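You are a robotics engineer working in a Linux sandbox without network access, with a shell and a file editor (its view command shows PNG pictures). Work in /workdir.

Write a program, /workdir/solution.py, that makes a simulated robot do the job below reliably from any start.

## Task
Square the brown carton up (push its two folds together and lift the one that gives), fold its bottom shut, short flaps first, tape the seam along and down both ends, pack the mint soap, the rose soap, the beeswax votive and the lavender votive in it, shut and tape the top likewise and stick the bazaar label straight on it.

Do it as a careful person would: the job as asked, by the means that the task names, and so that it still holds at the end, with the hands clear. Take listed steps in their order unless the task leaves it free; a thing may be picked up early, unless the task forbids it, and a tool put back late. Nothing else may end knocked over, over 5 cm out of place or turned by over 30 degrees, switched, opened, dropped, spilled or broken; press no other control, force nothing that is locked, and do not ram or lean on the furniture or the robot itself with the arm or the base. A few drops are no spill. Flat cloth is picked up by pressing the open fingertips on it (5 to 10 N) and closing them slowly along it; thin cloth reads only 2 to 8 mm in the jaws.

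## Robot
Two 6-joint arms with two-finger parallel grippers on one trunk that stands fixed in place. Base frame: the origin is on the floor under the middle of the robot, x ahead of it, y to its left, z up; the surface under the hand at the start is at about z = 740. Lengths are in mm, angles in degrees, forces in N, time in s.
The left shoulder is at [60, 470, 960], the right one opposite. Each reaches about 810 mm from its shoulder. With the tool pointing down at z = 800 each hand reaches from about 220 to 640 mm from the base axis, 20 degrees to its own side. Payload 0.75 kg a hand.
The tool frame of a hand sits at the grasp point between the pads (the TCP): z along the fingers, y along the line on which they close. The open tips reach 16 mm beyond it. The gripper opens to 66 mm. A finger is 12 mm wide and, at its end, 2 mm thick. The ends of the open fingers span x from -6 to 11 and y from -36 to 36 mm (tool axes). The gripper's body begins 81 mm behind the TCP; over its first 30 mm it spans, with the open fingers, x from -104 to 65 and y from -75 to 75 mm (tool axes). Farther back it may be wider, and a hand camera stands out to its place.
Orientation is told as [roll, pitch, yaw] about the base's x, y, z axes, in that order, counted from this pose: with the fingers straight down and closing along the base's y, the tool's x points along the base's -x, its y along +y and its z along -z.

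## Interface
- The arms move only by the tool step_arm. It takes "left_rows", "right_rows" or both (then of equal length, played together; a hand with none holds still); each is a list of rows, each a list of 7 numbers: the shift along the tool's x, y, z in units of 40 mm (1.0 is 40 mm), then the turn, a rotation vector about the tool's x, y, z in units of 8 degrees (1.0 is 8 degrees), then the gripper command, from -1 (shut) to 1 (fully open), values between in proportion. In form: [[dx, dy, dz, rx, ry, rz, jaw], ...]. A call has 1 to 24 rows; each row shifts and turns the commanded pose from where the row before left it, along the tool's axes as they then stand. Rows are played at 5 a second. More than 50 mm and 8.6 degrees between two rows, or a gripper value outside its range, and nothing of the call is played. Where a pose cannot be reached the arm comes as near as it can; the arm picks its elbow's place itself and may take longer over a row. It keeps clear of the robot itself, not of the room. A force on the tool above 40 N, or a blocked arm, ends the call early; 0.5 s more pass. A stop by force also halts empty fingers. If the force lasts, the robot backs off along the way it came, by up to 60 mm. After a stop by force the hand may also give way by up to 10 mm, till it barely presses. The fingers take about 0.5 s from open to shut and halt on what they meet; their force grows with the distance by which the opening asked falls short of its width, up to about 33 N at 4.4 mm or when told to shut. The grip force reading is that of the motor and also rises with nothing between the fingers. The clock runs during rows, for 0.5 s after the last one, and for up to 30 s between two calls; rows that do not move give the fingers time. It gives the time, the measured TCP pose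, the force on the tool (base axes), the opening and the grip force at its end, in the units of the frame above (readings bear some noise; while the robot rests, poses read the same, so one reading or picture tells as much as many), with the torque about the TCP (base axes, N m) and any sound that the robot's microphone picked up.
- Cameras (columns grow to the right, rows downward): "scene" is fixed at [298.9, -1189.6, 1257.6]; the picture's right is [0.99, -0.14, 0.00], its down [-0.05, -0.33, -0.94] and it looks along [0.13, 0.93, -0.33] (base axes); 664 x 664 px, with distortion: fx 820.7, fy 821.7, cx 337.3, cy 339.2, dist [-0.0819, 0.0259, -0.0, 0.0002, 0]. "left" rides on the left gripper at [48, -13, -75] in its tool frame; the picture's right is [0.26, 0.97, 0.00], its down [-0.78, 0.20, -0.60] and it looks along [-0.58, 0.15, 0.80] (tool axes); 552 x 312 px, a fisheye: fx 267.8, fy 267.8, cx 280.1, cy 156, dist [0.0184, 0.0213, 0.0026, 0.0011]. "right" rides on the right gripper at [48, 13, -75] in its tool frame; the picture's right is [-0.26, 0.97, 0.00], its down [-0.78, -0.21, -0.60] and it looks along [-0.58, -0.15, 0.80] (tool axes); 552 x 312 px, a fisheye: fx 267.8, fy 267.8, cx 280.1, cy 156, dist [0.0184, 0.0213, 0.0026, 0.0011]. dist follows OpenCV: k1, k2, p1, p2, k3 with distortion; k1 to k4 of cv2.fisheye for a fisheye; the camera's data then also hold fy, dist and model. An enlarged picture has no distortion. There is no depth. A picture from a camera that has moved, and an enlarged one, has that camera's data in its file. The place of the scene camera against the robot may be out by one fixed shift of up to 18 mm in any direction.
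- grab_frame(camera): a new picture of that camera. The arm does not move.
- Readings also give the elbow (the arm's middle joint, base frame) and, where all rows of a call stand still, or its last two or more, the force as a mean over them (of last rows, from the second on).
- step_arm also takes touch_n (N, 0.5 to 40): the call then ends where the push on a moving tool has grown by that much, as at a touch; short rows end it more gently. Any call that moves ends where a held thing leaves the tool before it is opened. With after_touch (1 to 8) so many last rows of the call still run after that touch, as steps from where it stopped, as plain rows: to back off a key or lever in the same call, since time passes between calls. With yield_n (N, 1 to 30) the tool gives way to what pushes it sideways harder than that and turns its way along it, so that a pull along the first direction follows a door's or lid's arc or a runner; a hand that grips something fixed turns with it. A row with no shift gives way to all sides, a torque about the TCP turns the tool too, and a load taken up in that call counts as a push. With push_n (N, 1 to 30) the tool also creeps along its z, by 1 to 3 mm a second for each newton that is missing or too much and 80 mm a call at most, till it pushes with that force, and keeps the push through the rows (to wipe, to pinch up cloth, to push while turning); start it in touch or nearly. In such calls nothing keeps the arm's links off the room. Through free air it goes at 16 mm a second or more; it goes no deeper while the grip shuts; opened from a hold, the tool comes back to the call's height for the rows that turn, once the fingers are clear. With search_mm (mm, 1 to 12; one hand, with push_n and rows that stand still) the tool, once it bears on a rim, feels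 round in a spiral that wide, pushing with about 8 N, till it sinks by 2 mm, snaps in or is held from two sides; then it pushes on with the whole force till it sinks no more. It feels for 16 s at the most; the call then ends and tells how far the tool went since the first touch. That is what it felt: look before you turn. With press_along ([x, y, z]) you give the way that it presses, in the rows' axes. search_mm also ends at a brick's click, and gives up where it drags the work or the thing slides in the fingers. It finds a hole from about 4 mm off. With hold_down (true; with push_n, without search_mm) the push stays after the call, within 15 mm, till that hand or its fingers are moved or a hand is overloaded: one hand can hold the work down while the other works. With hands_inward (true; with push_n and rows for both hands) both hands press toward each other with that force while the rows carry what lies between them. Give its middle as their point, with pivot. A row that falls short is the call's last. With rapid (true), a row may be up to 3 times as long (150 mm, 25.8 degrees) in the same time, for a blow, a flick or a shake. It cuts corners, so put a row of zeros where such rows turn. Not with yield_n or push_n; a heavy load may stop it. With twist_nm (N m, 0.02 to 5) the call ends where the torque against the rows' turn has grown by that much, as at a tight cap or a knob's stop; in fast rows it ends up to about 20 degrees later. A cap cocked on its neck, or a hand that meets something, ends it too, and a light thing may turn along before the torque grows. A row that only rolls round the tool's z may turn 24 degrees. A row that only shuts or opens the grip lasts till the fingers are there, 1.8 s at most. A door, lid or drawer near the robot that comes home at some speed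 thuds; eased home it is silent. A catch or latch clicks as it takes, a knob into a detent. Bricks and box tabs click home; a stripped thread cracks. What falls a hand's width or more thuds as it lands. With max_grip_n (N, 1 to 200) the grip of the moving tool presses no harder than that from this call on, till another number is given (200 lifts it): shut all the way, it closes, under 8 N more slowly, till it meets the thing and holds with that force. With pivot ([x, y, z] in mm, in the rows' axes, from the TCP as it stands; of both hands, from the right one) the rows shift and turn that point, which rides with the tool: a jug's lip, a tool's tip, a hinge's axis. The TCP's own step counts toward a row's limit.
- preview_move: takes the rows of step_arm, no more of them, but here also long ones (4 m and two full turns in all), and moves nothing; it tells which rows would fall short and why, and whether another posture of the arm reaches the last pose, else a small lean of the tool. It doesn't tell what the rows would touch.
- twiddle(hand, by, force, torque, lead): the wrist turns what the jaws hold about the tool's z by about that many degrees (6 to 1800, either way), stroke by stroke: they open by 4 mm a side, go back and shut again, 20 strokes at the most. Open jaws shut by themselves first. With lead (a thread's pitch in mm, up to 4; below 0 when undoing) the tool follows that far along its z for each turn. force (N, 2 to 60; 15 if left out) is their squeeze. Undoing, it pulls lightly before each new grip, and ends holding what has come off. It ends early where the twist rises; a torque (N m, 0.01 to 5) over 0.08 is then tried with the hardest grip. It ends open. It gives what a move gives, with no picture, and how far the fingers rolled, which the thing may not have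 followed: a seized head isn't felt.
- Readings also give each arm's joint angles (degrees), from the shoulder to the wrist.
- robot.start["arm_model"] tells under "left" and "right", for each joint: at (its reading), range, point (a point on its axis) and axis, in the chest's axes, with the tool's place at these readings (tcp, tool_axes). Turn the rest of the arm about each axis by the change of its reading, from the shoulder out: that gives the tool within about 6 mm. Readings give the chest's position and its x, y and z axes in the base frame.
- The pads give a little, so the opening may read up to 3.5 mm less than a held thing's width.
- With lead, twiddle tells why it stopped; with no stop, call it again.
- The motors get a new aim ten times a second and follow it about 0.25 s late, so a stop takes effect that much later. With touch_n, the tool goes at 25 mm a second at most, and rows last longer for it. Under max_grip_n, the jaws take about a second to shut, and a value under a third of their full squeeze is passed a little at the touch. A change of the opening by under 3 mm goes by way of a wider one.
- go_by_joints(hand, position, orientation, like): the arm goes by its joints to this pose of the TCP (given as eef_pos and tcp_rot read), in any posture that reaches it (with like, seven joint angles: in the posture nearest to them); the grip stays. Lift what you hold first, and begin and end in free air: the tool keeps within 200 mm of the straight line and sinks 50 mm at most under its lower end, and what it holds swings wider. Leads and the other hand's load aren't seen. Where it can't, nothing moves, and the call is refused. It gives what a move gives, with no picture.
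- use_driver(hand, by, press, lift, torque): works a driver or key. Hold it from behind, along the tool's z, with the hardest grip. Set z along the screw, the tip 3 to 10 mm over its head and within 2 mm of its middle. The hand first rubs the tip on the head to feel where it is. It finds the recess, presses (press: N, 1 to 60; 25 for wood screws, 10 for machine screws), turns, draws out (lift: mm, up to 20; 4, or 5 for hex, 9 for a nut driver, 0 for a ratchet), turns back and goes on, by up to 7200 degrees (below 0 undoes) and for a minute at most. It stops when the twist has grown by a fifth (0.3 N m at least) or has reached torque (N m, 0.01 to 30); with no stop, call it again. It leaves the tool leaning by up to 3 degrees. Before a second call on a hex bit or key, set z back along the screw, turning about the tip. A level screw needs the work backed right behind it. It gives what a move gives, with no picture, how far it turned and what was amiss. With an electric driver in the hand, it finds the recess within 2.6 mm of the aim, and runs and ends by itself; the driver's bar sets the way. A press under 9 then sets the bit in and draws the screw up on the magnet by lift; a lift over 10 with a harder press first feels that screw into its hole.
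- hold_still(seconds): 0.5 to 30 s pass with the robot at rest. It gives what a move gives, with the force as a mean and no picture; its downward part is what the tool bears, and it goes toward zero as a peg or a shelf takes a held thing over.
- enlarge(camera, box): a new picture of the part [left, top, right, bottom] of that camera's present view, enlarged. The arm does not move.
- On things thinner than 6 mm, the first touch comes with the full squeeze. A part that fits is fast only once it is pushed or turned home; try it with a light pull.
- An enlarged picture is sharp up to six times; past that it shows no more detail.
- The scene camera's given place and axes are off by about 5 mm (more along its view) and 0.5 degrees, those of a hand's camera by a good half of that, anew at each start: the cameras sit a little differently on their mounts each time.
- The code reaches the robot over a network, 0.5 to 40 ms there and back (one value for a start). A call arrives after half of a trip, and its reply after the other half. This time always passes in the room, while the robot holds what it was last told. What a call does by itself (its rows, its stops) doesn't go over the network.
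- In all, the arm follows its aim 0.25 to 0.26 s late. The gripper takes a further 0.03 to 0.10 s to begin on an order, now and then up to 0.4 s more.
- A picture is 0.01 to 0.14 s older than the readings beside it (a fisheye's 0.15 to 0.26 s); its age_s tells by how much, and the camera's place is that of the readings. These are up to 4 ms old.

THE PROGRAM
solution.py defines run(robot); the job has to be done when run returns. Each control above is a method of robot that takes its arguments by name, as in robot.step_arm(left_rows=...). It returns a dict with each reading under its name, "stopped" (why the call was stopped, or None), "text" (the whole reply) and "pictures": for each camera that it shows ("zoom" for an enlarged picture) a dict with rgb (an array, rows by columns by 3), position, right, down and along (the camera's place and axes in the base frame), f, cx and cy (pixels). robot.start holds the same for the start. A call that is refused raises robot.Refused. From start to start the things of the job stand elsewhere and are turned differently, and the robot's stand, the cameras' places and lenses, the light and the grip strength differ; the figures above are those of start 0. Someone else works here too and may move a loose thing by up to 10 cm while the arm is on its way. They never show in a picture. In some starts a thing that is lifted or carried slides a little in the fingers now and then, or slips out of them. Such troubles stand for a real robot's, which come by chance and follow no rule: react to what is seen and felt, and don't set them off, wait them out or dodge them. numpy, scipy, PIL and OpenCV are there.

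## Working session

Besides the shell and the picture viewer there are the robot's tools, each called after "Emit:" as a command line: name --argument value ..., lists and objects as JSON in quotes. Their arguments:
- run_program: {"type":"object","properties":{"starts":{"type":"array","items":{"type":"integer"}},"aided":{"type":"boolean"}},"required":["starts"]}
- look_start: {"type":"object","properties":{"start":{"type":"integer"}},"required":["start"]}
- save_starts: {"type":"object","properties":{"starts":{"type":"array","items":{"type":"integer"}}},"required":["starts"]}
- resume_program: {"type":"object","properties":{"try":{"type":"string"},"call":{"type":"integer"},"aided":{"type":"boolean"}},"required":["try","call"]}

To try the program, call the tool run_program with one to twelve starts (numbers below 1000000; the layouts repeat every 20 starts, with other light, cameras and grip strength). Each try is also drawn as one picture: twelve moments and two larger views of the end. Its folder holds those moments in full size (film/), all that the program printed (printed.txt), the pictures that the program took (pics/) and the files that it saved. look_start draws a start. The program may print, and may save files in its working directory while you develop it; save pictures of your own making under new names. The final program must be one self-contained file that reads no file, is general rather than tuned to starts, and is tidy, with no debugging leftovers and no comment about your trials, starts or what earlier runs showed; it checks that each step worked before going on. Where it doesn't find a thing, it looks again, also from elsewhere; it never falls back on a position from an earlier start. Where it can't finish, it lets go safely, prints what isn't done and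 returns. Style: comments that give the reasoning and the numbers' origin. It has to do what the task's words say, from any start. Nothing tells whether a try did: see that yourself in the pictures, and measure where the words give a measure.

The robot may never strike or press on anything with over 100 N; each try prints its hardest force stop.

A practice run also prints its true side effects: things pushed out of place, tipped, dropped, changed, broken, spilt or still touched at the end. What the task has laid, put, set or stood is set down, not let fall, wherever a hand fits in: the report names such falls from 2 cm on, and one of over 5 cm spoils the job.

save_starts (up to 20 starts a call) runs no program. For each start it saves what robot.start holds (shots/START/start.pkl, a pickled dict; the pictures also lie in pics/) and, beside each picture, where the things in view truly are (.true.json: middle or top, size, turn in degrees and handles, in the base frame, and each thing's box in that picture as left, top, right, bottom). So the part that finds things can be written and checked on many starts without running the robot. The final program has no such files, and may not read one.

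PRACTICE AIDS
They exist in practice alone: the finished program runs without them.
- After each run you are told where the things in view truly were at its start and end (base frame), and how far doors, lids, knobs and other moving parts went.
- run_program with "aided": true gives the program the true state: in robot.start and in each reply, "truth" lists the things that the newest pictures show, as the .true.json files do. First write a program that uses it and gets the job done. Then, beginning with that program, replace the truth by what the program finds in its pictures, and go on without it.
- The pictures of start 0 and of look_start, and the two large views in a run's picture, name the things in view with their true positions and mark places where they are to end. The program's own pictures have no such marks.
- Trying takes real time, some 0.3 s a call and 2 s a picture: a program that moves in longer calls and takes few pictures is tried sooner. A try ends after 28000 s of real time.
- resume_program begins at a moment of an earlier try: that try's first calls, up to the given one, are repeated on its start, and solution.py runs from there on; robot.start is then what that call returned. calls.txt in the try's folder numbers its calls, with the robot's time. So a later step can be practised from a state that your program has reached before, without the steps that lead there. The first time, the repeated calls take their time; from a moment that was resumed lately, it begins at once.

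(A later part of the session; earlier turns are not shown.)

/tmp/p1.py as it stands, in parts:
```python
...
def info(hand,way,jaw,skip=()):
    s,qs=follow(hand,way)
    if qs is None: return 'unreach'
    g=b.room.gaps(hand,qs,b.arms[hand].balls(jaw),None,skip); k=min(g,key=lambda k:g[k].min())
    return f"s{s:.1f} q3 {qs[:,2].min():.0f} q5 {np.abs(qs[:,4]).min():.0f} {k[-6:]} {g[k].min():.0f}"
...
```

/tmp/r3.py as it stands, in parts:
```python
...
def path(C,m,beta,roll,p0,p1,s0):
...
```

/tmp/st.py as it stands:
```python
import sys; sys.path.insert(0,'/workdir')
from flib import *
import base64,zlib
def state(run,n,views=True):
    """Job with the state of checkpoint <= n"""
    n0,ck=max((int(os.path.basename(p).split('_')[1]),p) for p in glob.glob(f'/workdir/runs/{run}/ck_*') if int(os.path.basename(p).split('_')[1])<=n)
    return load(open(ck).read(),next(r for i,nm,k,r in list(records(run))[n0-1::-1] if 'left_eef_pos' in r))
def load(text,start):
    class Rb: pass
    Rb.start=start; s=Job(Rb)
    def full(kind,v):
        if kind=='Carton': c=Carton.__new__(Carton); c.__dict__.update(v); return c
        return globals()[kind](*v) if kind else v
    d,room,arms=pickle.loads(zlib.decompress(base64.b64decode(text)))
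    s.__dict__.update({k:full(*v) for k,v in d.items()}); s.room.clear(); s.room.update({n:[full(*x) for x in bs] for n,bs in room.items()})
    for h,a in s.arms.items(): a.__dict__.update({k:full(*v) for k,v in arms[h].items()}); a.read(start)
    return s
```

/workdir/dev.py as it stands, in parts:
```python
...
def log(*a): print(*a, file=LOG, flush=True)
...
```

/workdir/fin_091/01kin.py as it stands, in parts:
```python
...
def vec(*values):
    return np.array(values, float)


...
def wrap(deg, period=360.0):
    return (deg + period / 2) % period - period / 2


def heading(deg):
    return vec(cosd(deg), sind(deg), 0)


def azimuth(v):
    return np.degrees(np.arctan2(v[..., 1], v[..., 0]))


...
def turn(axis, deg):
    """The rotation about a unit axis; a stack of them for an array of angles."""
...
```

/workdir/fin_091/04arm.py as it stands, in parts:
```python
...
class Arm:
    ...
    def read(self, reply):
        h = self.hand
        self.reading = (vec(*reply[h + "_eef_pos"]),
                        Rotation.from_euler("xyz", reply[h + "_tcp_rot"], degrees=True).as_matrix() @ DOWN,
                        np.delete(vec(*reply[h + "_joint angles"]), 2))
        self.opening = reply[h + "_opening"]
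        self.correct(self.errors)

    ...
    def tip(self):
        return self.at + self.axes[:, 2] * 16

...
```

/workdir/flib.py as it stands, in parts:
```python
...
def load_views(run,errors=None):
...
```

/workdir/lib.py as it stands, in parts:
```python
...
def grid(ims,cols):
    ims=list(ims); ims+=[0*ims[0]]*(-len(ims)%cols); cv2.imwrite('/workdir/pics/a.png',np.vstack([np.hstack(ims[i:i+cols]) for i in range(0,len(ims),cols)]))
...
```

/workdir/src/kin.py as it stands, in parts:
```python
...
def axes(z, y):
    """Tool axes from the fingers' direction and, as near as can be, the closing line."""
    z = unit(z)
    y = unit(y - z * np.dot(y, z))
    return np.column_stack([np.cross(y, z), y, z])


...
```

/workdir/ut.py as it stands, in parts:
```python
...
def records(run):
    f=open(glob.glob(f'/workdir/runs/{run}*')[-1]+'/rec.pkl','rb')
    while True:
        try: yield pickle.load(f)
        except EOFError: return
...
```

View /workdir/runs/091_start54/film.png

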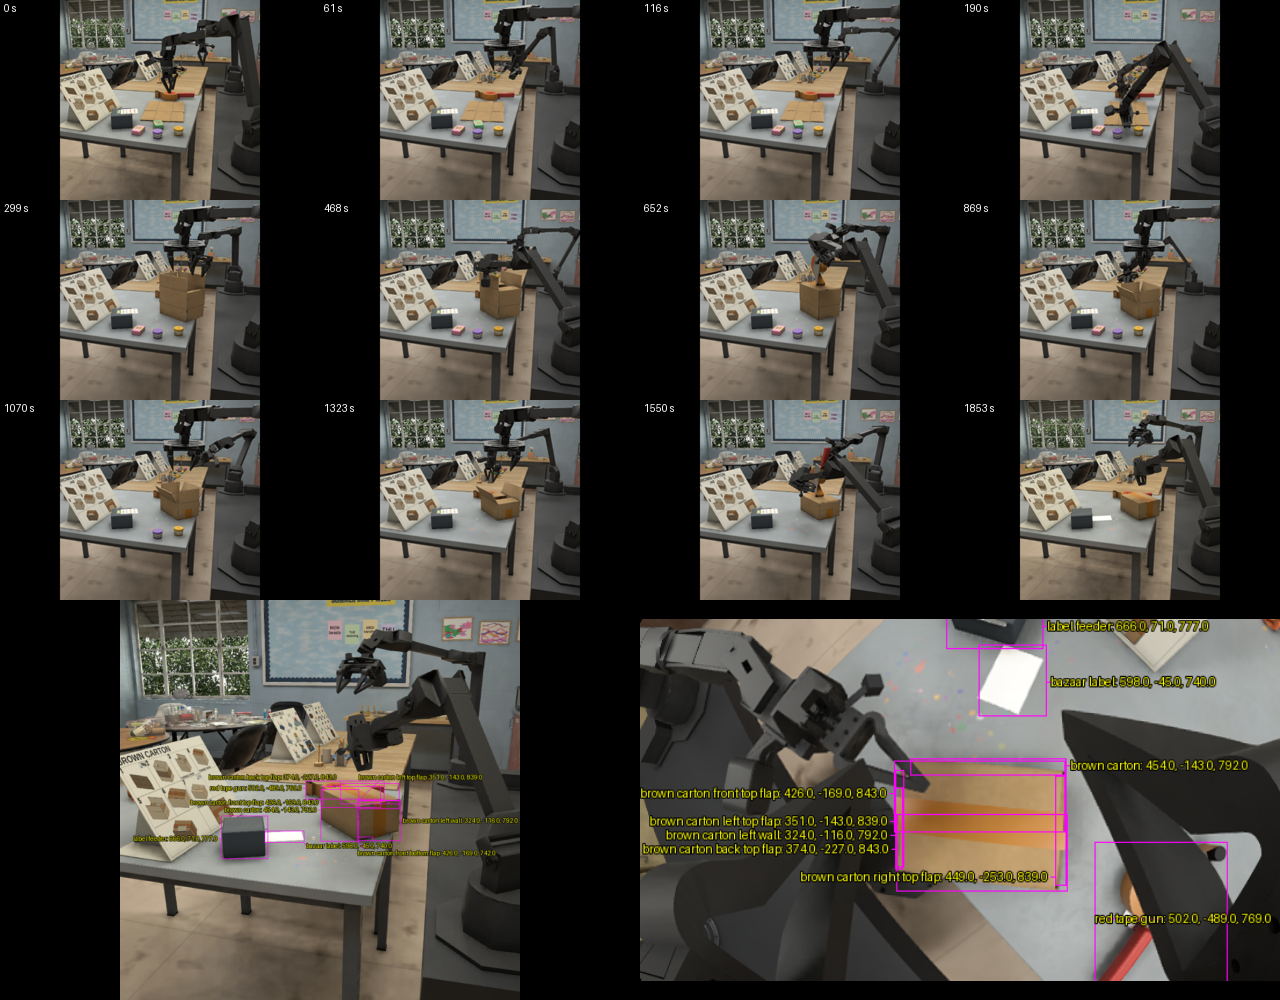

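```bash
cd /tmp && cat > q2.py <<'E'
from st import *
np.set_printoptions(precision=1,suppress=True,linewidth=200)
for d in sorted(glob.glob('/workdir/runs/0[89]*')):
    run=os.path.basename(d)
    if not os.path.exists(d+'/log.txt'): continue
    L=open(d+'/log.txt').read()
    m=re.findall(r'\[(\d+)\] peel_label',L)
    if not m or int(run[:3])<84: continue
    try: b=state(run,int(m[0]))
    except Exception as e: print(run,'x',e); continue
    T={}
    recs=list(records(run))
    for j,(i,nm,k,r) in enumerate(recs):
        for t in r.get('truth') or []: T[t['name']]=t
        if i>int(m[0]) and k.get('max_grip_n')==200 and 'left_rows' in k:
            a=b.left; a.read(r); f=T['label feeder']; l=T['bazaar label']
            pl=b.places['label']; dd=heading(pl[2]); 
            c=vec(*f['centre'])
            pr=[x for x in recs[:j] if 'left_eef_pos' in x[3]][-1][3]
            print(run,i,'side',round(wrap(azimuth(a.axes[:,2])-pl[2])),'x.d %.2f'%(a.axes[:,0]@dd),'tip to face %.1f'%((c-a.tip)@dd-59),'lat %.1f'%((c-a.tip)@np.cross(Z,dd)),'z %.1f'%a.tip[2],'F.d %.1f'%(vec(*r['left_wrist_force'])@dd),'Fz',r['left_wrist_force'][2],'open',r['left_opening'],recs[j+1][3].get('left_opening'),(r.get('stopped') or '')[:40])
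E
python3 q2.py
```

```text
087_start0 1085 side 10 x.d -0.16 tip to face 7.0 lat -3.3 z 821.8 F.d -9.3 Fz 11.7 open 0.3 0.0 
087_start1 1104 side 9 x.d 0.15 tip to face 6.2 lat 1.4 z 822.5 F.d -7.3 Fz 8.8 open 0.0 0.0 
087_start18 1070 side 10 x.d -0.16 tip to face 10.4 lat -6.5 z 821.4 F.d -10.2 Fz 9.0 open 0.4 0.3 
087_start2 1107 side 10 x.d -0.16 tip to face 13.2 lat -5.8 z 819.3 F.d -6.1 Fz 8.4 open 0.1 0.0 
087_start4 1173 side 10 x.d -0.16 tip to face 6.0 lat 6.9 z 820.8 F.d -10.2 Fz 10.6 open 0.9 0.2 
087_start5 1170 side 10 x.d -0.16 tip to face 9.3 lat 3.3 z 821.5 F.d -11.7 Fz 9.0 open 0.2 0.2 
087_start7 1026 side 10 x.d -0.15 tip to face 6.5 lat 9.7 z 822.8 F.d -12.6 Fz 9.7 open 0.2 0.1 
088_start10 930 side 11 x.d -0.17 tip to face 2.4 lat -2.2 z 822.2 F.d -9.6 Fz 7.5 open 0.2 0.2 
088_start13 1041 side 10 x.d -0.16 tip to face 2.0 lat 3.0 z 819.9 F.d -13.9 Fz 11.1 open 1.7 0.1 
088_start15 1290 side -32 x.d 0.48 tip to face 6.2 lat 4.6 z 822.6 F.d -9.0 Fz 6.5 open 0.4 0.4 
088_start17 1069 side 11 x.d -0.16 tip to face 7.4 lat 2.6 z 824.1 F.d -8.4 Fz 8.4 open 0.3 0.3 
088_start19 961 side 10 x.d -0.16 tip to face 6.5 lat 14.0 z 823.0 F.d -13.8 Fz 8.3 open 0.0 0.0 
088_start3 994 side -32 x.d 0.48 tip to face 7.8 lat 13.8 z 823.6 F.d -8.8 Fz 8.7 open 0.1 0.1 
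088_start6 797 side 11 x.d -0.16 tip to face 8.8 lat 0.6 z 821.9 F.d -11.9 Fz 9.7 open 0.4 0.3 
088_start7 937 side 10 x.d -0.16 tip to face 5.8 lat 7.9 z 821.8 F.d -12.6 Fz 10.5 open 0.0 0.0 
088_start8 1116 side 0 x.d 0.00 tip to face 7.3 lat 0.5 z 823.6 F.d -11.2 Fz 10.8 open 0.0 0.0 
090_start43 1241 side -32 x.d 0.48 tip to face 6.1 lat 13.2 z 824.9 F.d -10.5 Fz 8.0 open 0.0 0.0 
090_start45 909 side 10 x.d -0.16 tip to face 8.6 lat 4.6 z 823.0 F.d -11.4 Fz 9.2 open 0.1 0.1 
090_start49 1135 side -32 x.d 0.49 tip to face 12.4 lat 4.8 z 822.5 F.d -13.1 Fz 9.6 open 0.0 0.0 
090_start51 1186 side 10 x.d -0.16 tip to face 13.0 lat -1.3 z 822.1 F.d -6.8 Fz 8.9 open 0.2 0.1 
090_start52 1100 side 11 x.d -0.17 tip to face 17.6 lat 3.3 z 818.8 F.d -11.0 Fz 10.2 open 1.1 0.2 
090_start53 967 side 10 x.d -0.16 tip to face 3.5 lat 3.0 z 821.7 F.d -13.5 Fz 12.0 open 0.1 0.0 
090_start56 880 side 11 x.d -0.17 tip to face 10.8 lat 2.8 z 822.3 F.d -13.7 Fz 11.2 open 0.2 0.1 
091_start41 921 side 11 x.d -0.17 tip to face 9.8 lat 4.9 z 818.9 F.d -9.8 Fz 10.3 open 1.2 0.0 
091_start43 965 side -32 x.d 0.48 tip to face 5.2 lat 12.5 z 824.4 F.d -9.7 Fz 8.8 open 0.0 0.0 
091_start44 990 side 11 x.d -0.16 tip to face 4.0 lat 4.3 z 821.7 F.d -11.6 Fz 11.1 open 0.0 0.0 
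091_start48 1129 side -1 x.d 0.01 tip to face 10.2 lat 1.0 z 825.5 F.d -8.2 Fz 9.8 open 0.0 0.0 
091_start49 860 side -32 x.d 0.48 tip to face 9.0 lat 2.4 z 822.2 F.d -9.8 Fz 8.9 open 0.3 0.2 
091_start50 814 side 11 x.d -0.17 tip to face 3.4 lat 0.4 z 821.3 F.d -14.1 Fz 12.1 open 0.0 0.0 
091_start52 890 side 11 x.d -0.17 tip to face 17.4 lat 5.6 z 820.4 F.d -11.5 Fz 10.3 open 0.0 0.0 
091_start54 878 side -32 x.d 0.47 tip to face 11.0 lat 3.8 z 819.8 F.d 0.6 Fz 0.6 open 6.3 0.5 stopped in row 4 (left hand): the force 
091_start54 910 side -31 x.d 0.47 tip to face 3.1 lat -3.8 z 815.4 F.d -9.0 Fz 9.4 open 3.9 0.1 
091_start54 941 side -32 x.d 0.47 tip to face 7.8 lat 2.0 z 814.9 F.d -4.0 Fz 4.6 open 0.0 0.0 
091_start55 984 side -32 x.d 0.48 tip to face 8.2 lat 6.0 z 822.6 F.d -11.9 Fz 6.5 open 0.0 0.0 
091_start57 918 side 10 x.d -0.17 tip to face 9.4 lat 3.1 z 823.3 F.d -9.9 Fz 10.6 open 0.0 0.0 
091_start59 961 side 11 x.d -0.17 tip to face 6.3 lat 13.5 z 822.6 F.d -15.0 Fz 10.7 open 0.4 0.3 
091_start6 1099 side 11 x.d -0.17 tip to face 8.3 lat 1.6 z 822.8 F.d -13.3 Fz 11.0 open 0.0 0.0 
```

```bash
cd /tmp && cat > q2.py <<'E'
from st import *
np.set_printoptions(precision=1,suppress=True,linewidth=200)
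for d in sorted(glob.glob('/workdir/runs/09*')):
    run=os.path.basename(d)
    if not os.path.exists(d+'/log.txt'): continue
    L=open(d+'/log.txt').read()
    m=re.findall(r'\[(\d+)\] peel_label',L)
    if not m: continue
    b=state(run,int(m[0]))
    T={}
    recs=list(records(run))
    for j,(i,nm,k,r) in enumerate(recs):
        for t in r.get('truth') or []: T[t['name']]=t
        if i>int(m[0]) and k.get('max_grip_n')==200 and 'left_rows' in k:
            a=b.left; f=T['label feeder']; l=T['bazaar label']
            pl=b.places['label']; dd=heading(pl[2]); c=vec(*f['centre']); Rf=turn(Z,pl[2])
            out=[]
            for x in [x for x in recs[:j+1] if 'left_eef_pos' in x[3]][-3:]:
                a.read(x[3]); out.append((a.tip-c)@Rf+vec(59,0,-38))
            print(run,i,*out, 'rows',np.sum(k['left_rows'],0)[:3]*40)
print(f,l)
E
python3 q2.py
```

```text
090_start43 1241 [-36.5 -10.6  -1.2] [-38.2  -9.2  -2.1] [ -6.1 -13.2   9.9] rows [19.4 -0.  29.4]
090_start45 909 [-40.2  -3.4  -4.1] [-39.7  -3.   -0.2] [-8.6 -4.6  8. ] rows [-5.   3.  33.7]
090_start49 1135 [-37.9   0.8   1.1] [-38.4   3.3   0.1] [-12.4  -4.8   7.5] rows [14.   1.7 28.5]
090_start51 1186 [-46.5  -0.8  -2.6] [-46.6   1.9  -0.6] [-13.    1.3   7.1] rows [-6.6  6.9 31.8]
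090_start52 1100 [-50.   -1.   -1.3] [-49.4  -2.    0. ] [-17.6  -3.3   3.8] rows [-6.1 12.3 29.9]
090_start53 967 [-71.2  -2.   36.8] [-35.1  -2.2   0.3] [-3.5 -3.   6.7] rows [-2.9  9.4 29.3]
090_start56 880 [-77.9  -2.7  35.7] [-41.7  -0.4   0.1] [-10.8  -2.8   7.3] rows [-3.9 10.1 28.8]
091_start41 921 [-76.1  -5.4  38.9] [-40.4  -4.9  -0.9] [-9.8 -4.9  3.9] rows [-1.6  9.1 29.7]
091_start43 965 [-70.1  -8.3  38.1] [-35.1  -6.8   0.2] [ -5.2 -12.5   9.4] rows [15.7  9.3 25.4]
091_start44 990 [-35.4  -3.2  -0.3] [-36.   -4.4  -0. ] [-4.  -4.3  6.7] rows [-6.4  4.5 33.4]
091_start48 1129 [-39.3   5.1  -3.3] [-39.3   3.5  -2.1] [-10.2  -1.   10.5] rows [ 7.4 -1.8 34.5]
091_start49 860 [-76.5   4.5  37.1] [-38.    3.4  -0.9] [-9.  -2.4  7.2] rows [14.  11.5 25.2]
091_start50 814 [-71.1  -2.7  39.5] [-34.4  -0.3  -1. ] [-3.4 -0.4  6.3] rows [-5.5 10.7 28.6]
091_start52 890 [-85.2  -2.9  38.8] [-50.1  -2.7  -0.6] [-17.4  -5.6   5.4] rows [-6.2 12.2 28.1]
091_start54 878 [-39.8  -1.6  -1.9] [-39.7  -3.   -0.2] [-11.   -3.8   4.8] rows [20.3 -3.6 26.8]
091_start54 910 [-32.4   4.8  -1.5] [-33.4   3.8  -0.6] [-3.1  3.8  0.4] rows [18.6  1.4 29.4]
091_start54 941 [-38.9  -0.8  -1.2] [-39.1  -1.4  -0.6] [-7.8 -2.  -0.1] rows [11.5 14.2 25.6]
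091_start55 984 [-39.9  -3.2  -2.8] [-40.5  -3.1  -2.6] [-8.2 -6.   7.6] rows [18.4  0.1 29.1]
091_start57 918 [-37.6  -1.7  -1.3] [-37.8  -0.1  -1.7] [-9.4 -3.1  8.3] rows [-7.4  2.5 31.5]
091_start59 961 [-37.1 -10.6  -1.6] [-37.3 -11.4  -1. ] [ -6.3 -13.5   7.6] rows [-2.6 -0.  33.9]
091_start6 1099 [-74.4  -0.9  40.8] [-39.4   0.5  -0.3] [-8.3 -1.6  7.8] rows [-5.  10.2 28.4]
{'name': 'label feeder', 'centre': [651.0, 70.0, 777.0], 'size': [120.0, 118.0, 75.0], 'yaw': -90.0, 'tilt': 0, 'foot_top_z': [740.0, 815.0]} {'name': 'bazaar label', 'centre': [628.0, 68.0, 821.0], 'size': [76.0, 114.0, 0.0], 'yaw': -90.0, 'tilt': 0, 'foot_top_z': [815.0, 828.0]}
```

```bash
cd /workdir && ls runs/091_start54/pics | tail -42 | grep png | tr '\n' ' '; grep -n "grab" runs/091_start54/calls.txt | tail -24 | cut -c1-100; cat flib.py | head -60
```

```text
934_left.png 936_left.png 943_left.png 946_right.png 948_right.png 951_left.png 953_left.png 956_right.png 958_right.png 961_right.png 965_left.png 967_left.png 969_left.png 977_right.png 982_right.png 984_right.png 988_left.png 990_left.png 993_right.png 995_right.png 999_left.png 875:875 1663.0 s grab_frame
882:882 1674.8 s grab_frame
885:885 1681.5 s grab_frame
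887:887 1691.9 s grab_frame
890:890 1701.1 s grab_frame
892:892 1704.2 s grab_frame
895:895 1712.0 s grab_frame
897:897 1717.7 s grab_frame
899:899 1722.3 s grab_frame
903:903 1736.1 s grab_frame
905:905 1739.2 s grab_frame
907:907 1743.2 s grab_frame
915:915 1760.0 s grab_frame
920:920 1775.4 s grab_frame
922:922 1777.7 s grab_frame
926:926 1788.6 s grab_frame
928:928 1791.8 s grab_frame
931:931 1802.0 s grab_frame
933:933 1805.7 s grab_frame
936:936 1814.7 s grab_frame
938:938 1818.9 s grab_frame
945:945 1835.5 s grab_frame
950:950 1850.8 s grab_frame
952:952 1853.2 s grab_frame
import json,glob,pickle,sys,time,os
for f in sorted(glob.glob('/workdir/fin/*.py')): exec(compile(open(f).read(),f,'exec'))
np.set_printoptions(suppress=True,linewidth=200,precision=1)
def truth(s):
    T={}
    for f in glob.glob(f'/workdir/shots/{s}/pics/*.true.json'):
        d=json.load(open(f))
        for t in (d if isinstance(d,list) else d['things']): T[t['name']]=t
    return T
def draw(view,groups,k=1.0,pitch=4):
    im=cv2.resize(view.rgb[...,::-1],None,fx=k,fy=k,interpolation=cv2.INTER_CUBIC).copy()
    for boxes in groups:
        i,l,n=map(np.concatenate,zip(outline(view,boxes,(),False,pitch),outline(view,boxes,(),True,pitch)))
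        if len(i):
            for p in view.pixels(placed(boxes,i,l)): cv2.circle(im,tuple(int(a) for a in ((p+.5)*k-.5)*8),6,(255,0,0),-1,cv2.LINE_AA,3)
    return im
def grid(ims,cols):
    ims=list(ims); ims+=[0*ims[0]]*(-len(ims)%cols); cv2.imwrite('/workdir/pics/a.png',np.vstack([np.hstack(ims[i:i+cols]) for i in range(0,len(ims),cols)]))
def records(run,name='rec.pkl'):
    f=open(sorted(glob.glob(f'/workdir/runs/{run}') or glob.glob(f'/workdir/runs/{run}*'))[-1]+'/'+name,'rb')
    while True:
        try: yield pickle.load(f)
        except EOFError: return
def load_views(run,errors=None):
    out=[]
    for d in records(run,'views.pkl'):
        h=d['hand']; rd,op,er=d['arms'][h]
        E={k:Errors.of(a[2]) if errors is None else errors[k] for k,a in d['arms'].items()}
        v=View(d['pic'],h,*rd).corrected(E[h])
        for k,(r,o,_) in d['arms'].items():
            pts,rad=arm_balls(k,r[2]+E[k].joints,hand_balls(k,o)); v.hide(pts[0],rad)
        v.info=d; out.append(v)
    return out
def true_places(T):
    P={}
    if 'brown carton back wall' in T:
        az=T['brown carton inside']['yaw']; P['flat carton']=vec(*(np.array(T['brown carton back wall']['centre'])-heading(az)*75)[:2],az)
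    for n,m,d in [(g,g,0) for g in GOODS]+[('tape gun','red tape gun',0),('label','bazaar label',90)]:
        if m in T: P[n]=vec(*T[m]['centre'][:2],T[m]['yaw']+d)
    return P
def cal(s):
    pl,E=pickle.load(open(f'/tmp/cal{s}.pkl','rb')); return pl,{h:Errors.of(E[h]) for h in E}
def trace(run,a,b):
    """(n, name, kwargs, reply, {hand:(tip,axes)}) with the calibrated errors"""
    E=None
    for d in records(run,'views.pkl'): E={k:Errors.of(x[2]) for k,x in d['arms'].items()}
    for n,name,k,r in records(run):
        if a<=n<=b and 'left_eef_pos' in r:
            out={}
            for h in SIDE:
                arm=Arm(h,r); arm.correct(E[h]); out[h]=(arm.tip,arm.axes)
            yield n,name,k,r,out

def versus(c,info,end):
    """errors of a fitted standing carton against the fresh truth: per flap (hinge error, angle error)"""
    out=[]
    for n in ('left','right','front','back'):
        m=f'brown carton {n} {end} flap'
        if m in info['truth']:
            t=info['truth'][m]; k=min(range(4),key=lambda k:norm(c.hinge(k)-t['pivot'])); out.append((k,c.hinge(k)-t['pivot'],round(t['now']),round(c.folds[k]-t['now'])))
```

```bash
cd /tmp && cat > q3.py <<'E'
from st import *
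for i,nm,k,r in records('091_start54'):
    if i>868:
        for t in r.get('truth') or []:
            if t['name']=='bazaar label': print(i,t['centre'],t['yaw'],t['tilt'],t['foot_top_z'])
        if i in(878,911): print(r['stopped'])
V=[v for v in load_views('091_start54') if v.info['n'] in (873,875,890,907)]
grid([v.rgb[...,::-1] for v in V],2)
E
python3 q3.py; sed -n '/\[5[0-9][0-9]\] t=/,/\[680\]/p' /workdir/runs/091_start49/log.txt | cut -c1-200 | head -60; tail -22 /workdir/runs/091_start6/log.txt | cut -c1-220
```

```text
869 [642.0, 61.0, 815.0] -65.0 0 [814.0, 816.0]
870 [642.0, 61.0, 815.0] -65.0 0 [814.0, 816.0]
871 [642.0, 61.0, 815.0] -65.0 0 [814.0, 816.0]
872 [642.0, 61.0, 815.0] -65.0 0 [814.0, 816.0]
873 [642.0, 61.0, 815.0] -65.0 0 [814.0, 816.0]
874 [642.0, 61.0, 815.0] -65.0 0 [814.0, 816.0]
875 [642.0, 61.0, 815.0] -65.0 0 [814.0, 816.0]
876 [642.0, 61.0, 815.0] -65.0 0 [814.0, 816.0]
877 [642.0, 61.0, 815.0] -65.0 0 [814.0, 816.0]
878 [643.0, 62.0, 818.0] -62.0 1 [815.0, 820.0]
stopped in row 4 (left hand): the force on the tool passed its limit at 40 N (the readings are from after the stop); the commanded pose is now the measured one
879 [635.0, 59.0, 892.0] -63.0 34 [861.0, 923.0]
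880 [321.0, 245.0, 1035.0] -70.0 89 [972.0, 1098.0]
881 [295.0, 219.0, 1033.0] -158.0 83 [974.0, 1091.0]
882 [295.0, 219.0, 1033.0] -158.0 83 [974.0, 1091.0]
883 [293.0, 223.0, 1033.0] -158.0 88 [973.0, 1092.0]
884 [293.0, 222.0, 1033.0] -157.0 88 [973.0, 1092.0]
885 [293.0, 222.0, 1033.0] -156.0 88 [973.0, 1092.0]
886 [291.0, 225.0, 1033.0] -147.0 91 [974.0, 1092.0]
887 [291.0, 225.0, 1033.0] -147.0 92 [974.0, 1092.0]
888 [292.0, 223.0, 1033.0] -147.0 88 [974.0, 1092.0]
889 [580.0, 133.0, 904.0] 177.0 96 [837.0, 970.0]
890 [580.0, 133.0, 904.0] 177.0 97 [837.0, 970.0]
891 [375.0, 169.0, 918.0] -152.0 104 [853.0, 984.0]
892 [375.0, 168.0, 918.0] -152.0 104 [853.0, 984.0]
893 [289.0, 237.0, 1037.0] -94.0 100 [973.0, 1101.0]
894 [293.0, 224.0, 1034.0] -114.0 92 [974.0, 1094.0]
895 [293.0, 224.0, 1034.0] -114.0 92 [974.0, 1094.0]
896 [292.0, 224.0, 1034.0] -118.0 92 [974.0, 1093.0]
897 [292.0, 224.0, 1034.0] -118.0 92 [974.0, 1093.0]
898 [293.0, 225.0, 1034.0] -158.0 92 [974.0, 1093.0]
899 [293.0, 225.0, 1034.0] -158.0 91 [974.0, 1093.0]
900 [293.0, 225.0, 1034.0] -155.0 91 [974.0, 1093.0]
901 [293.0, 226.0, 1034.0] -155.0 92 [975.0, 1093.0]
902 [577.0, 137.0, 901.0] -180.0 90 [839.0, 964.0]
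903 [577.0, 138.0, 901.0] 180.0 90 [839.0, 964.0]
904 [379.0, 168.0, 919.0] -156.0 101 [853.0, 985.0]
905 [379.0, 168.0, 919.0] -156.0 101 [853.0, 985.0]
906 [586.0, -28.0, 790.0] -83.0 123 [740.0, 840.0]
907 [587.0, -29.0, 788.0] -83.0 124 [740.0, 836.0]
908 [598.0, -45.0, 740.0] -67.0 180 [740.0, 741.0]
909 [598.0, -45.0, 740.0] -67.0 180 [740.0, 741.0]
910 [598.0, -45.0, 740.0] -67.0 180 [740.0, 741.0]
911 [598.0, -45.0, 740.0] -67.0 180 [740.0, 741.0]
stopped in row 5 (left hand): the held thing left the tool; the commanded pose is now the measured one
912 [598.0, -45.0, 740.0] -67.0 180 [740.0, 741.0]
913 [598.0, -45.0, 740.0] -67.0 180 [740.0, 741.0]
914 [598.0, -45.0, 740.0] -67.0 180 [740.0, 741.0]
915 [598.0, -45.0, 740.0] -67.0 180 [740.0, 741.0]
916 [598.0, -45.0, 740.0] -67.0 180 [740.0, 741.0]
917 [598.0, -45.0, 740.0] -67.0 180 [740.0, 741.0]
918 [598.0, -45.0, 740.0] -67.0 180 [740.0, 741.0]
919 [598.0, -45.0, 740.0] -67.0 180 [740.0, 741.0]
920 [598.0, -45.0, 740.0] -67.0 180 [740.0, 741.0]
921 [598.0, -45.0, 740.0] -67.0 180 [740.0, 741.0]
922 [598.0, -45.0, 740.0] -67.0 180 [740.0, 741.0]
923 [598.0, -45.0, 740.0] -67.0 180 [740.0, 741.0]
924 [598.0, -45.0, 740.0] -67.0 180 [740.0, 741.0]
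925 [598.0, -45.0, 740.0] -67.0 180 [740.0, 741.0]
926 [598.0, -45.0, 740.0] -67.0 180 [740.0, 741.0]
927 [598.0, -45.0, 740.0] -67.0 180 [740.0, 741.0]
928 [598.0, -45.0, 740.0] -67.0 180 [740.0, 741.0]
929 [598.0, -45.0, 740.0] -67.0 180 [740.0, 741.0]
930 [598.0, -45.0, 740.0] -67.0 180 [740.0, 741.0]
931 [598.0, -45.0, 740.0] -67.0 180 [740.0, 741.0]
932 [598.0, -45.0, 740.0] -67.0 180 [740.0, 741.0]
933 [598.0, -45.0, 740.0] -67.0 180 [740.0, 741.0]
934 [598.0, -45.0, 740.0] -67.0 180 [740.0, 741.0]
935 [598.0, -45.0, 740.0] -67.0 180 [740.0, 741.0]
936 [598.0, -45.0, 740.0] -67.0 180 [740.0, 741.0]
937 [598.0, -45.0, 740.0] -67.0 180 [740.0, 741.0]
938 [598.0, -45.0, 740.0] -67.0 180 [740.0, 741.0]
939 [598.0, -45.0, 740.0] -67.0 180 [740.0, 741.0]
940 [598.0, -45.0, 740.0] -67.0 180 [740.0, 741.0]
941 [598.0, -45.0, 740.0] -67.0 180 [740.0, 741.0]
942 [598.0, -45.0, 740.0] -67.0 180 [740.0, 741.0]
943 [598.0, -45.0, 740.0] -67.0 180 [740.0, 741.0]
944 [598.0, -45.0, 740.0] -67.0 180 [740.0, 741.0]
945 [598.0, -45.0, 740.0] -67.0 180 [740.0, 741.0]
946 [598.0, -45.0, 740.0] -67.0 180 [740.0, 741.0]
947 [598.0, -45.0, 740.0] -67.0 180 [740.0, 741.0]
948 [598.0, -45.0, 740.0] -67.0 180 [740.0, 741.0]
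949 [598.0, -45.0, 740.0] -67.0 180 [740.0, 741.0]
950 [598.0, -45.0, 740.0] -67.0 180 [740.0, 741.0]
951 [598.0, -45.0, 740.0] -67.0 180 [740.0, 741.0]
952 [598.0, -45.0, 740.0] -67.0 180 [740.0, 741.0]
953 [598.0, -45.0, 740.0] -67.0 180 [740.0, 741.0]
[530] t=990 pack the rose soap [-36.2  31.8 -32.4] yaw 17 tilt 6
  [530] take beeswax votive
   [540] right set the beeswax votive down: gap -0 worth -9 az 5 lean 26
    [553] see_packed True 0
   [558] see [ 402. -192.  131.   93.    3.  -22.    0.  -23.] 0.85 269
[558] t=1037 pack the beeswax votive [-23.  -36.2 -28.4] yaw 138 tilt 7
  [558] take lavender votive
   [567] right set the lavender votive down: gap 2 worth -2 az -164 lean 26
    [583] see_packed True 0
   [588] see [ 401. -192.  130.   93.    3.  -22.    0.  -23.] 0.84 245
[588] t=1092 pack the lavender votive [ 17.4  43.8 -28.4] yaw -103 tilt 6
  [589] bend left 0
   [616] see [ 371. -162.  131.   91.   45.  -23.    2.  -22.] 0.85 315
  [616] crease_short 0
  [621] STOP stopped in row 12 (right hand): the force on the tool passed its limit at 50 N (
[621] trouble in fold the top's short flaps : the right hand was stopped: stopped in row 12 (right hand): the force on the tool passed its limit at 50 N (the readings are from after the stop); the com
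   [629] see [ 371. -153.  130.   92.   48.  -22.    1.  -22.] 0.86 314
  [633] crease_short 0
   [642] see [ 373. -153.  130.   93.   86.  -24.    1.  -19.] 0.88 254
  [642] bend right 2
   [661] see [ 396. -181.  130.   93.   85.  -22.   45.  -20.] 0.87 263
  [661] crease_short 2
   [674] see [ 399. -182.  130.   93.   85.  -22.   87.  -20.] 0.85 255
[674] t=1261 fold the top's short flaps | inside nan -50.0 tilt nan walls [87.4, 87.4, 92.6] bottom [89.7, 89.7, 90.0, 90.0] top [88.2, 88.8, -18.7, -21.8]
    [674] is_taped False 0
   [690] see [ 398. -181.  131.   93.   86.    0.   87.    2.] 0.91 267
  [690] bend left 3
   [716] see [ 397. -147.  131.   93.   87.   -0.   87.   46.] 0.89 279
  [716] bend right 1
   [738] see [ 360. -164.  133.   93.   90.   46.   89.   42.] 0.87 278
  [738] carry False
   [740] left shift the carton: gap 2 worth -14 az -77 lean 72
   [756] see [ 396. -198.  132.   93.   87.   45.   96.   42.] 0.87 255
   [762] see [ 395. -195.  132.   92.   84.   88.   96.   84.] 0.84 123
    [773] fit_gun (array([-44., -17., -10.,  51.,   1.,  -0.]), np.float64(0.78)) 0
  [773] lay_strip
    [778] fit_gun (array([-44., -16.,  -8.,  50.,  -1.,  -2.]), np.float64(0.58)) 0
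    [786] press_wall 9.25 1
  [787] heard snap, rip, rip
    [797] fit_gun (array([-46., -16.,  -8.,  50.,  -1.,  -2.]), np.float64(0.65)) 0
    [797] steer -1 0
    [804] fit_gun (array([-46., -17.,  -9.,  49.,  -0.,  -4.]), np.float64(0.63)) 0
    [804] steer -9 0
    [814] fit_gun (array([-45., -17.,  -9.,  49.,  -0.,  -2.]), np.float64(0.48)) 0
    [814] steer -14 0
    [824] press_wall -14.25 2
  [825] heard rip, snap, rip
  [826] heard snap
   [846] see [ 395. -197.  132.   92.   85.   85.   96.   89.] 0.86 158
    contrast right 56/0 41/0 -
    contrast left - 11/0 51/0
    [851] is_taped True 0
[851] t=1577 shut and tape the top | inside nan -50.0 tilt nan walls [87.5, 87.5, 92.5] bottom [89.7, 89.7, 90.0, 90.0] top [90.2, 90.2, 90.3, 90.1]
  [852] peel_label
   [863] see [ 396. -199.  132.   93.   85.   76.   96.   81.] 0.87 117
    [868] see_label (np.float64(0.8425736825584522), np.float64(132.29064125308645), array([ 396.2, -199. ,  844.8]), {'centre': [422.0, -188.0, 966.0], 'yaw': -137.0, 'tilt': 34}) 0
    [887] see_label (np.float64(0.7776703379433343), np.float64(132.29064125308645), array([ 396.2, -199. ,  844.8]), {'centre': [403.0, -163.0, 845.0], 'yaw': -137.0, 'tilt': 0}) 0
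[889] t=1661 DONE
    [1035] fit_gun (array([-46., -17.,  -8.,  52.,  -0.,   0.]), np.float64(0.68)) 0
    [1035] steer -4 0
    [1042] fit_gun (array([-48., -17.,  -5.,  47.,  -1.,  -4.]), np.float64(0.57)) 0
    [1042] steer -16 0
    [1053] fit_gun (array([-47., -16.,  -6.,  48.,  -0.,  -2.]), np.float64(0.54)) 0
    [1053] steer -18 0
    [1061] press_wall -11.75 1
  [1062] heard rip, snap, rip
  [1063] heard snap
   [1084] see [ 401. -209.  133.   91.   91.   74.   89.   87.] 0.72 163
    contrast right 56/0 43/0 -
    contrast left - 24/5 63/0
    [1092] is_taped True 0
[1092] t=2072 shut and tape the top | inside nan -47.0 tilt nan walls [87.9, 87.9, 92.1] bottom [89.7, 89.7, 90.0, 90.0] top [90.1, 90.1, 90.3, 90.2]
  [1093] peel_label
   [1103] see [ 404. -207.  134.   92.   91.   67.   89.   77.] 0.79 112
    [1108] see_label (np.float64(-0.22693879987738796), np.float64(133.6295956523047), array([ 404.3, -207.3,  844.8]), {'centre': [427.0, -198.0, 968.0], 'yaw': -137.0, 'tilt': 35}) 0
    [1127] see_label (None, np.float64(133.6295956523047), array([ 404.3, -207.3,  844.8]), {'centre': [401.0, -156.0, 845.0], 'yaw': -138.0, 'tilt': 0}) 0
[1127] trouble in rub the label down : the label does not lie straight on the carton
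   [1134] see [ 378. -173.  131.   92.   91.   69.   89.   80.] 0.71 169
    [1148] see_label (np.float64(1.5623008553396005), np.float64(131.06349117662367), array([ 377.5, -173.1,  844.8]), {'centre': [389.0, -140.0, 845.0], 'yaw': -138.0, 'tilt': 0}) 0
[1150] t=2212 DONE
```

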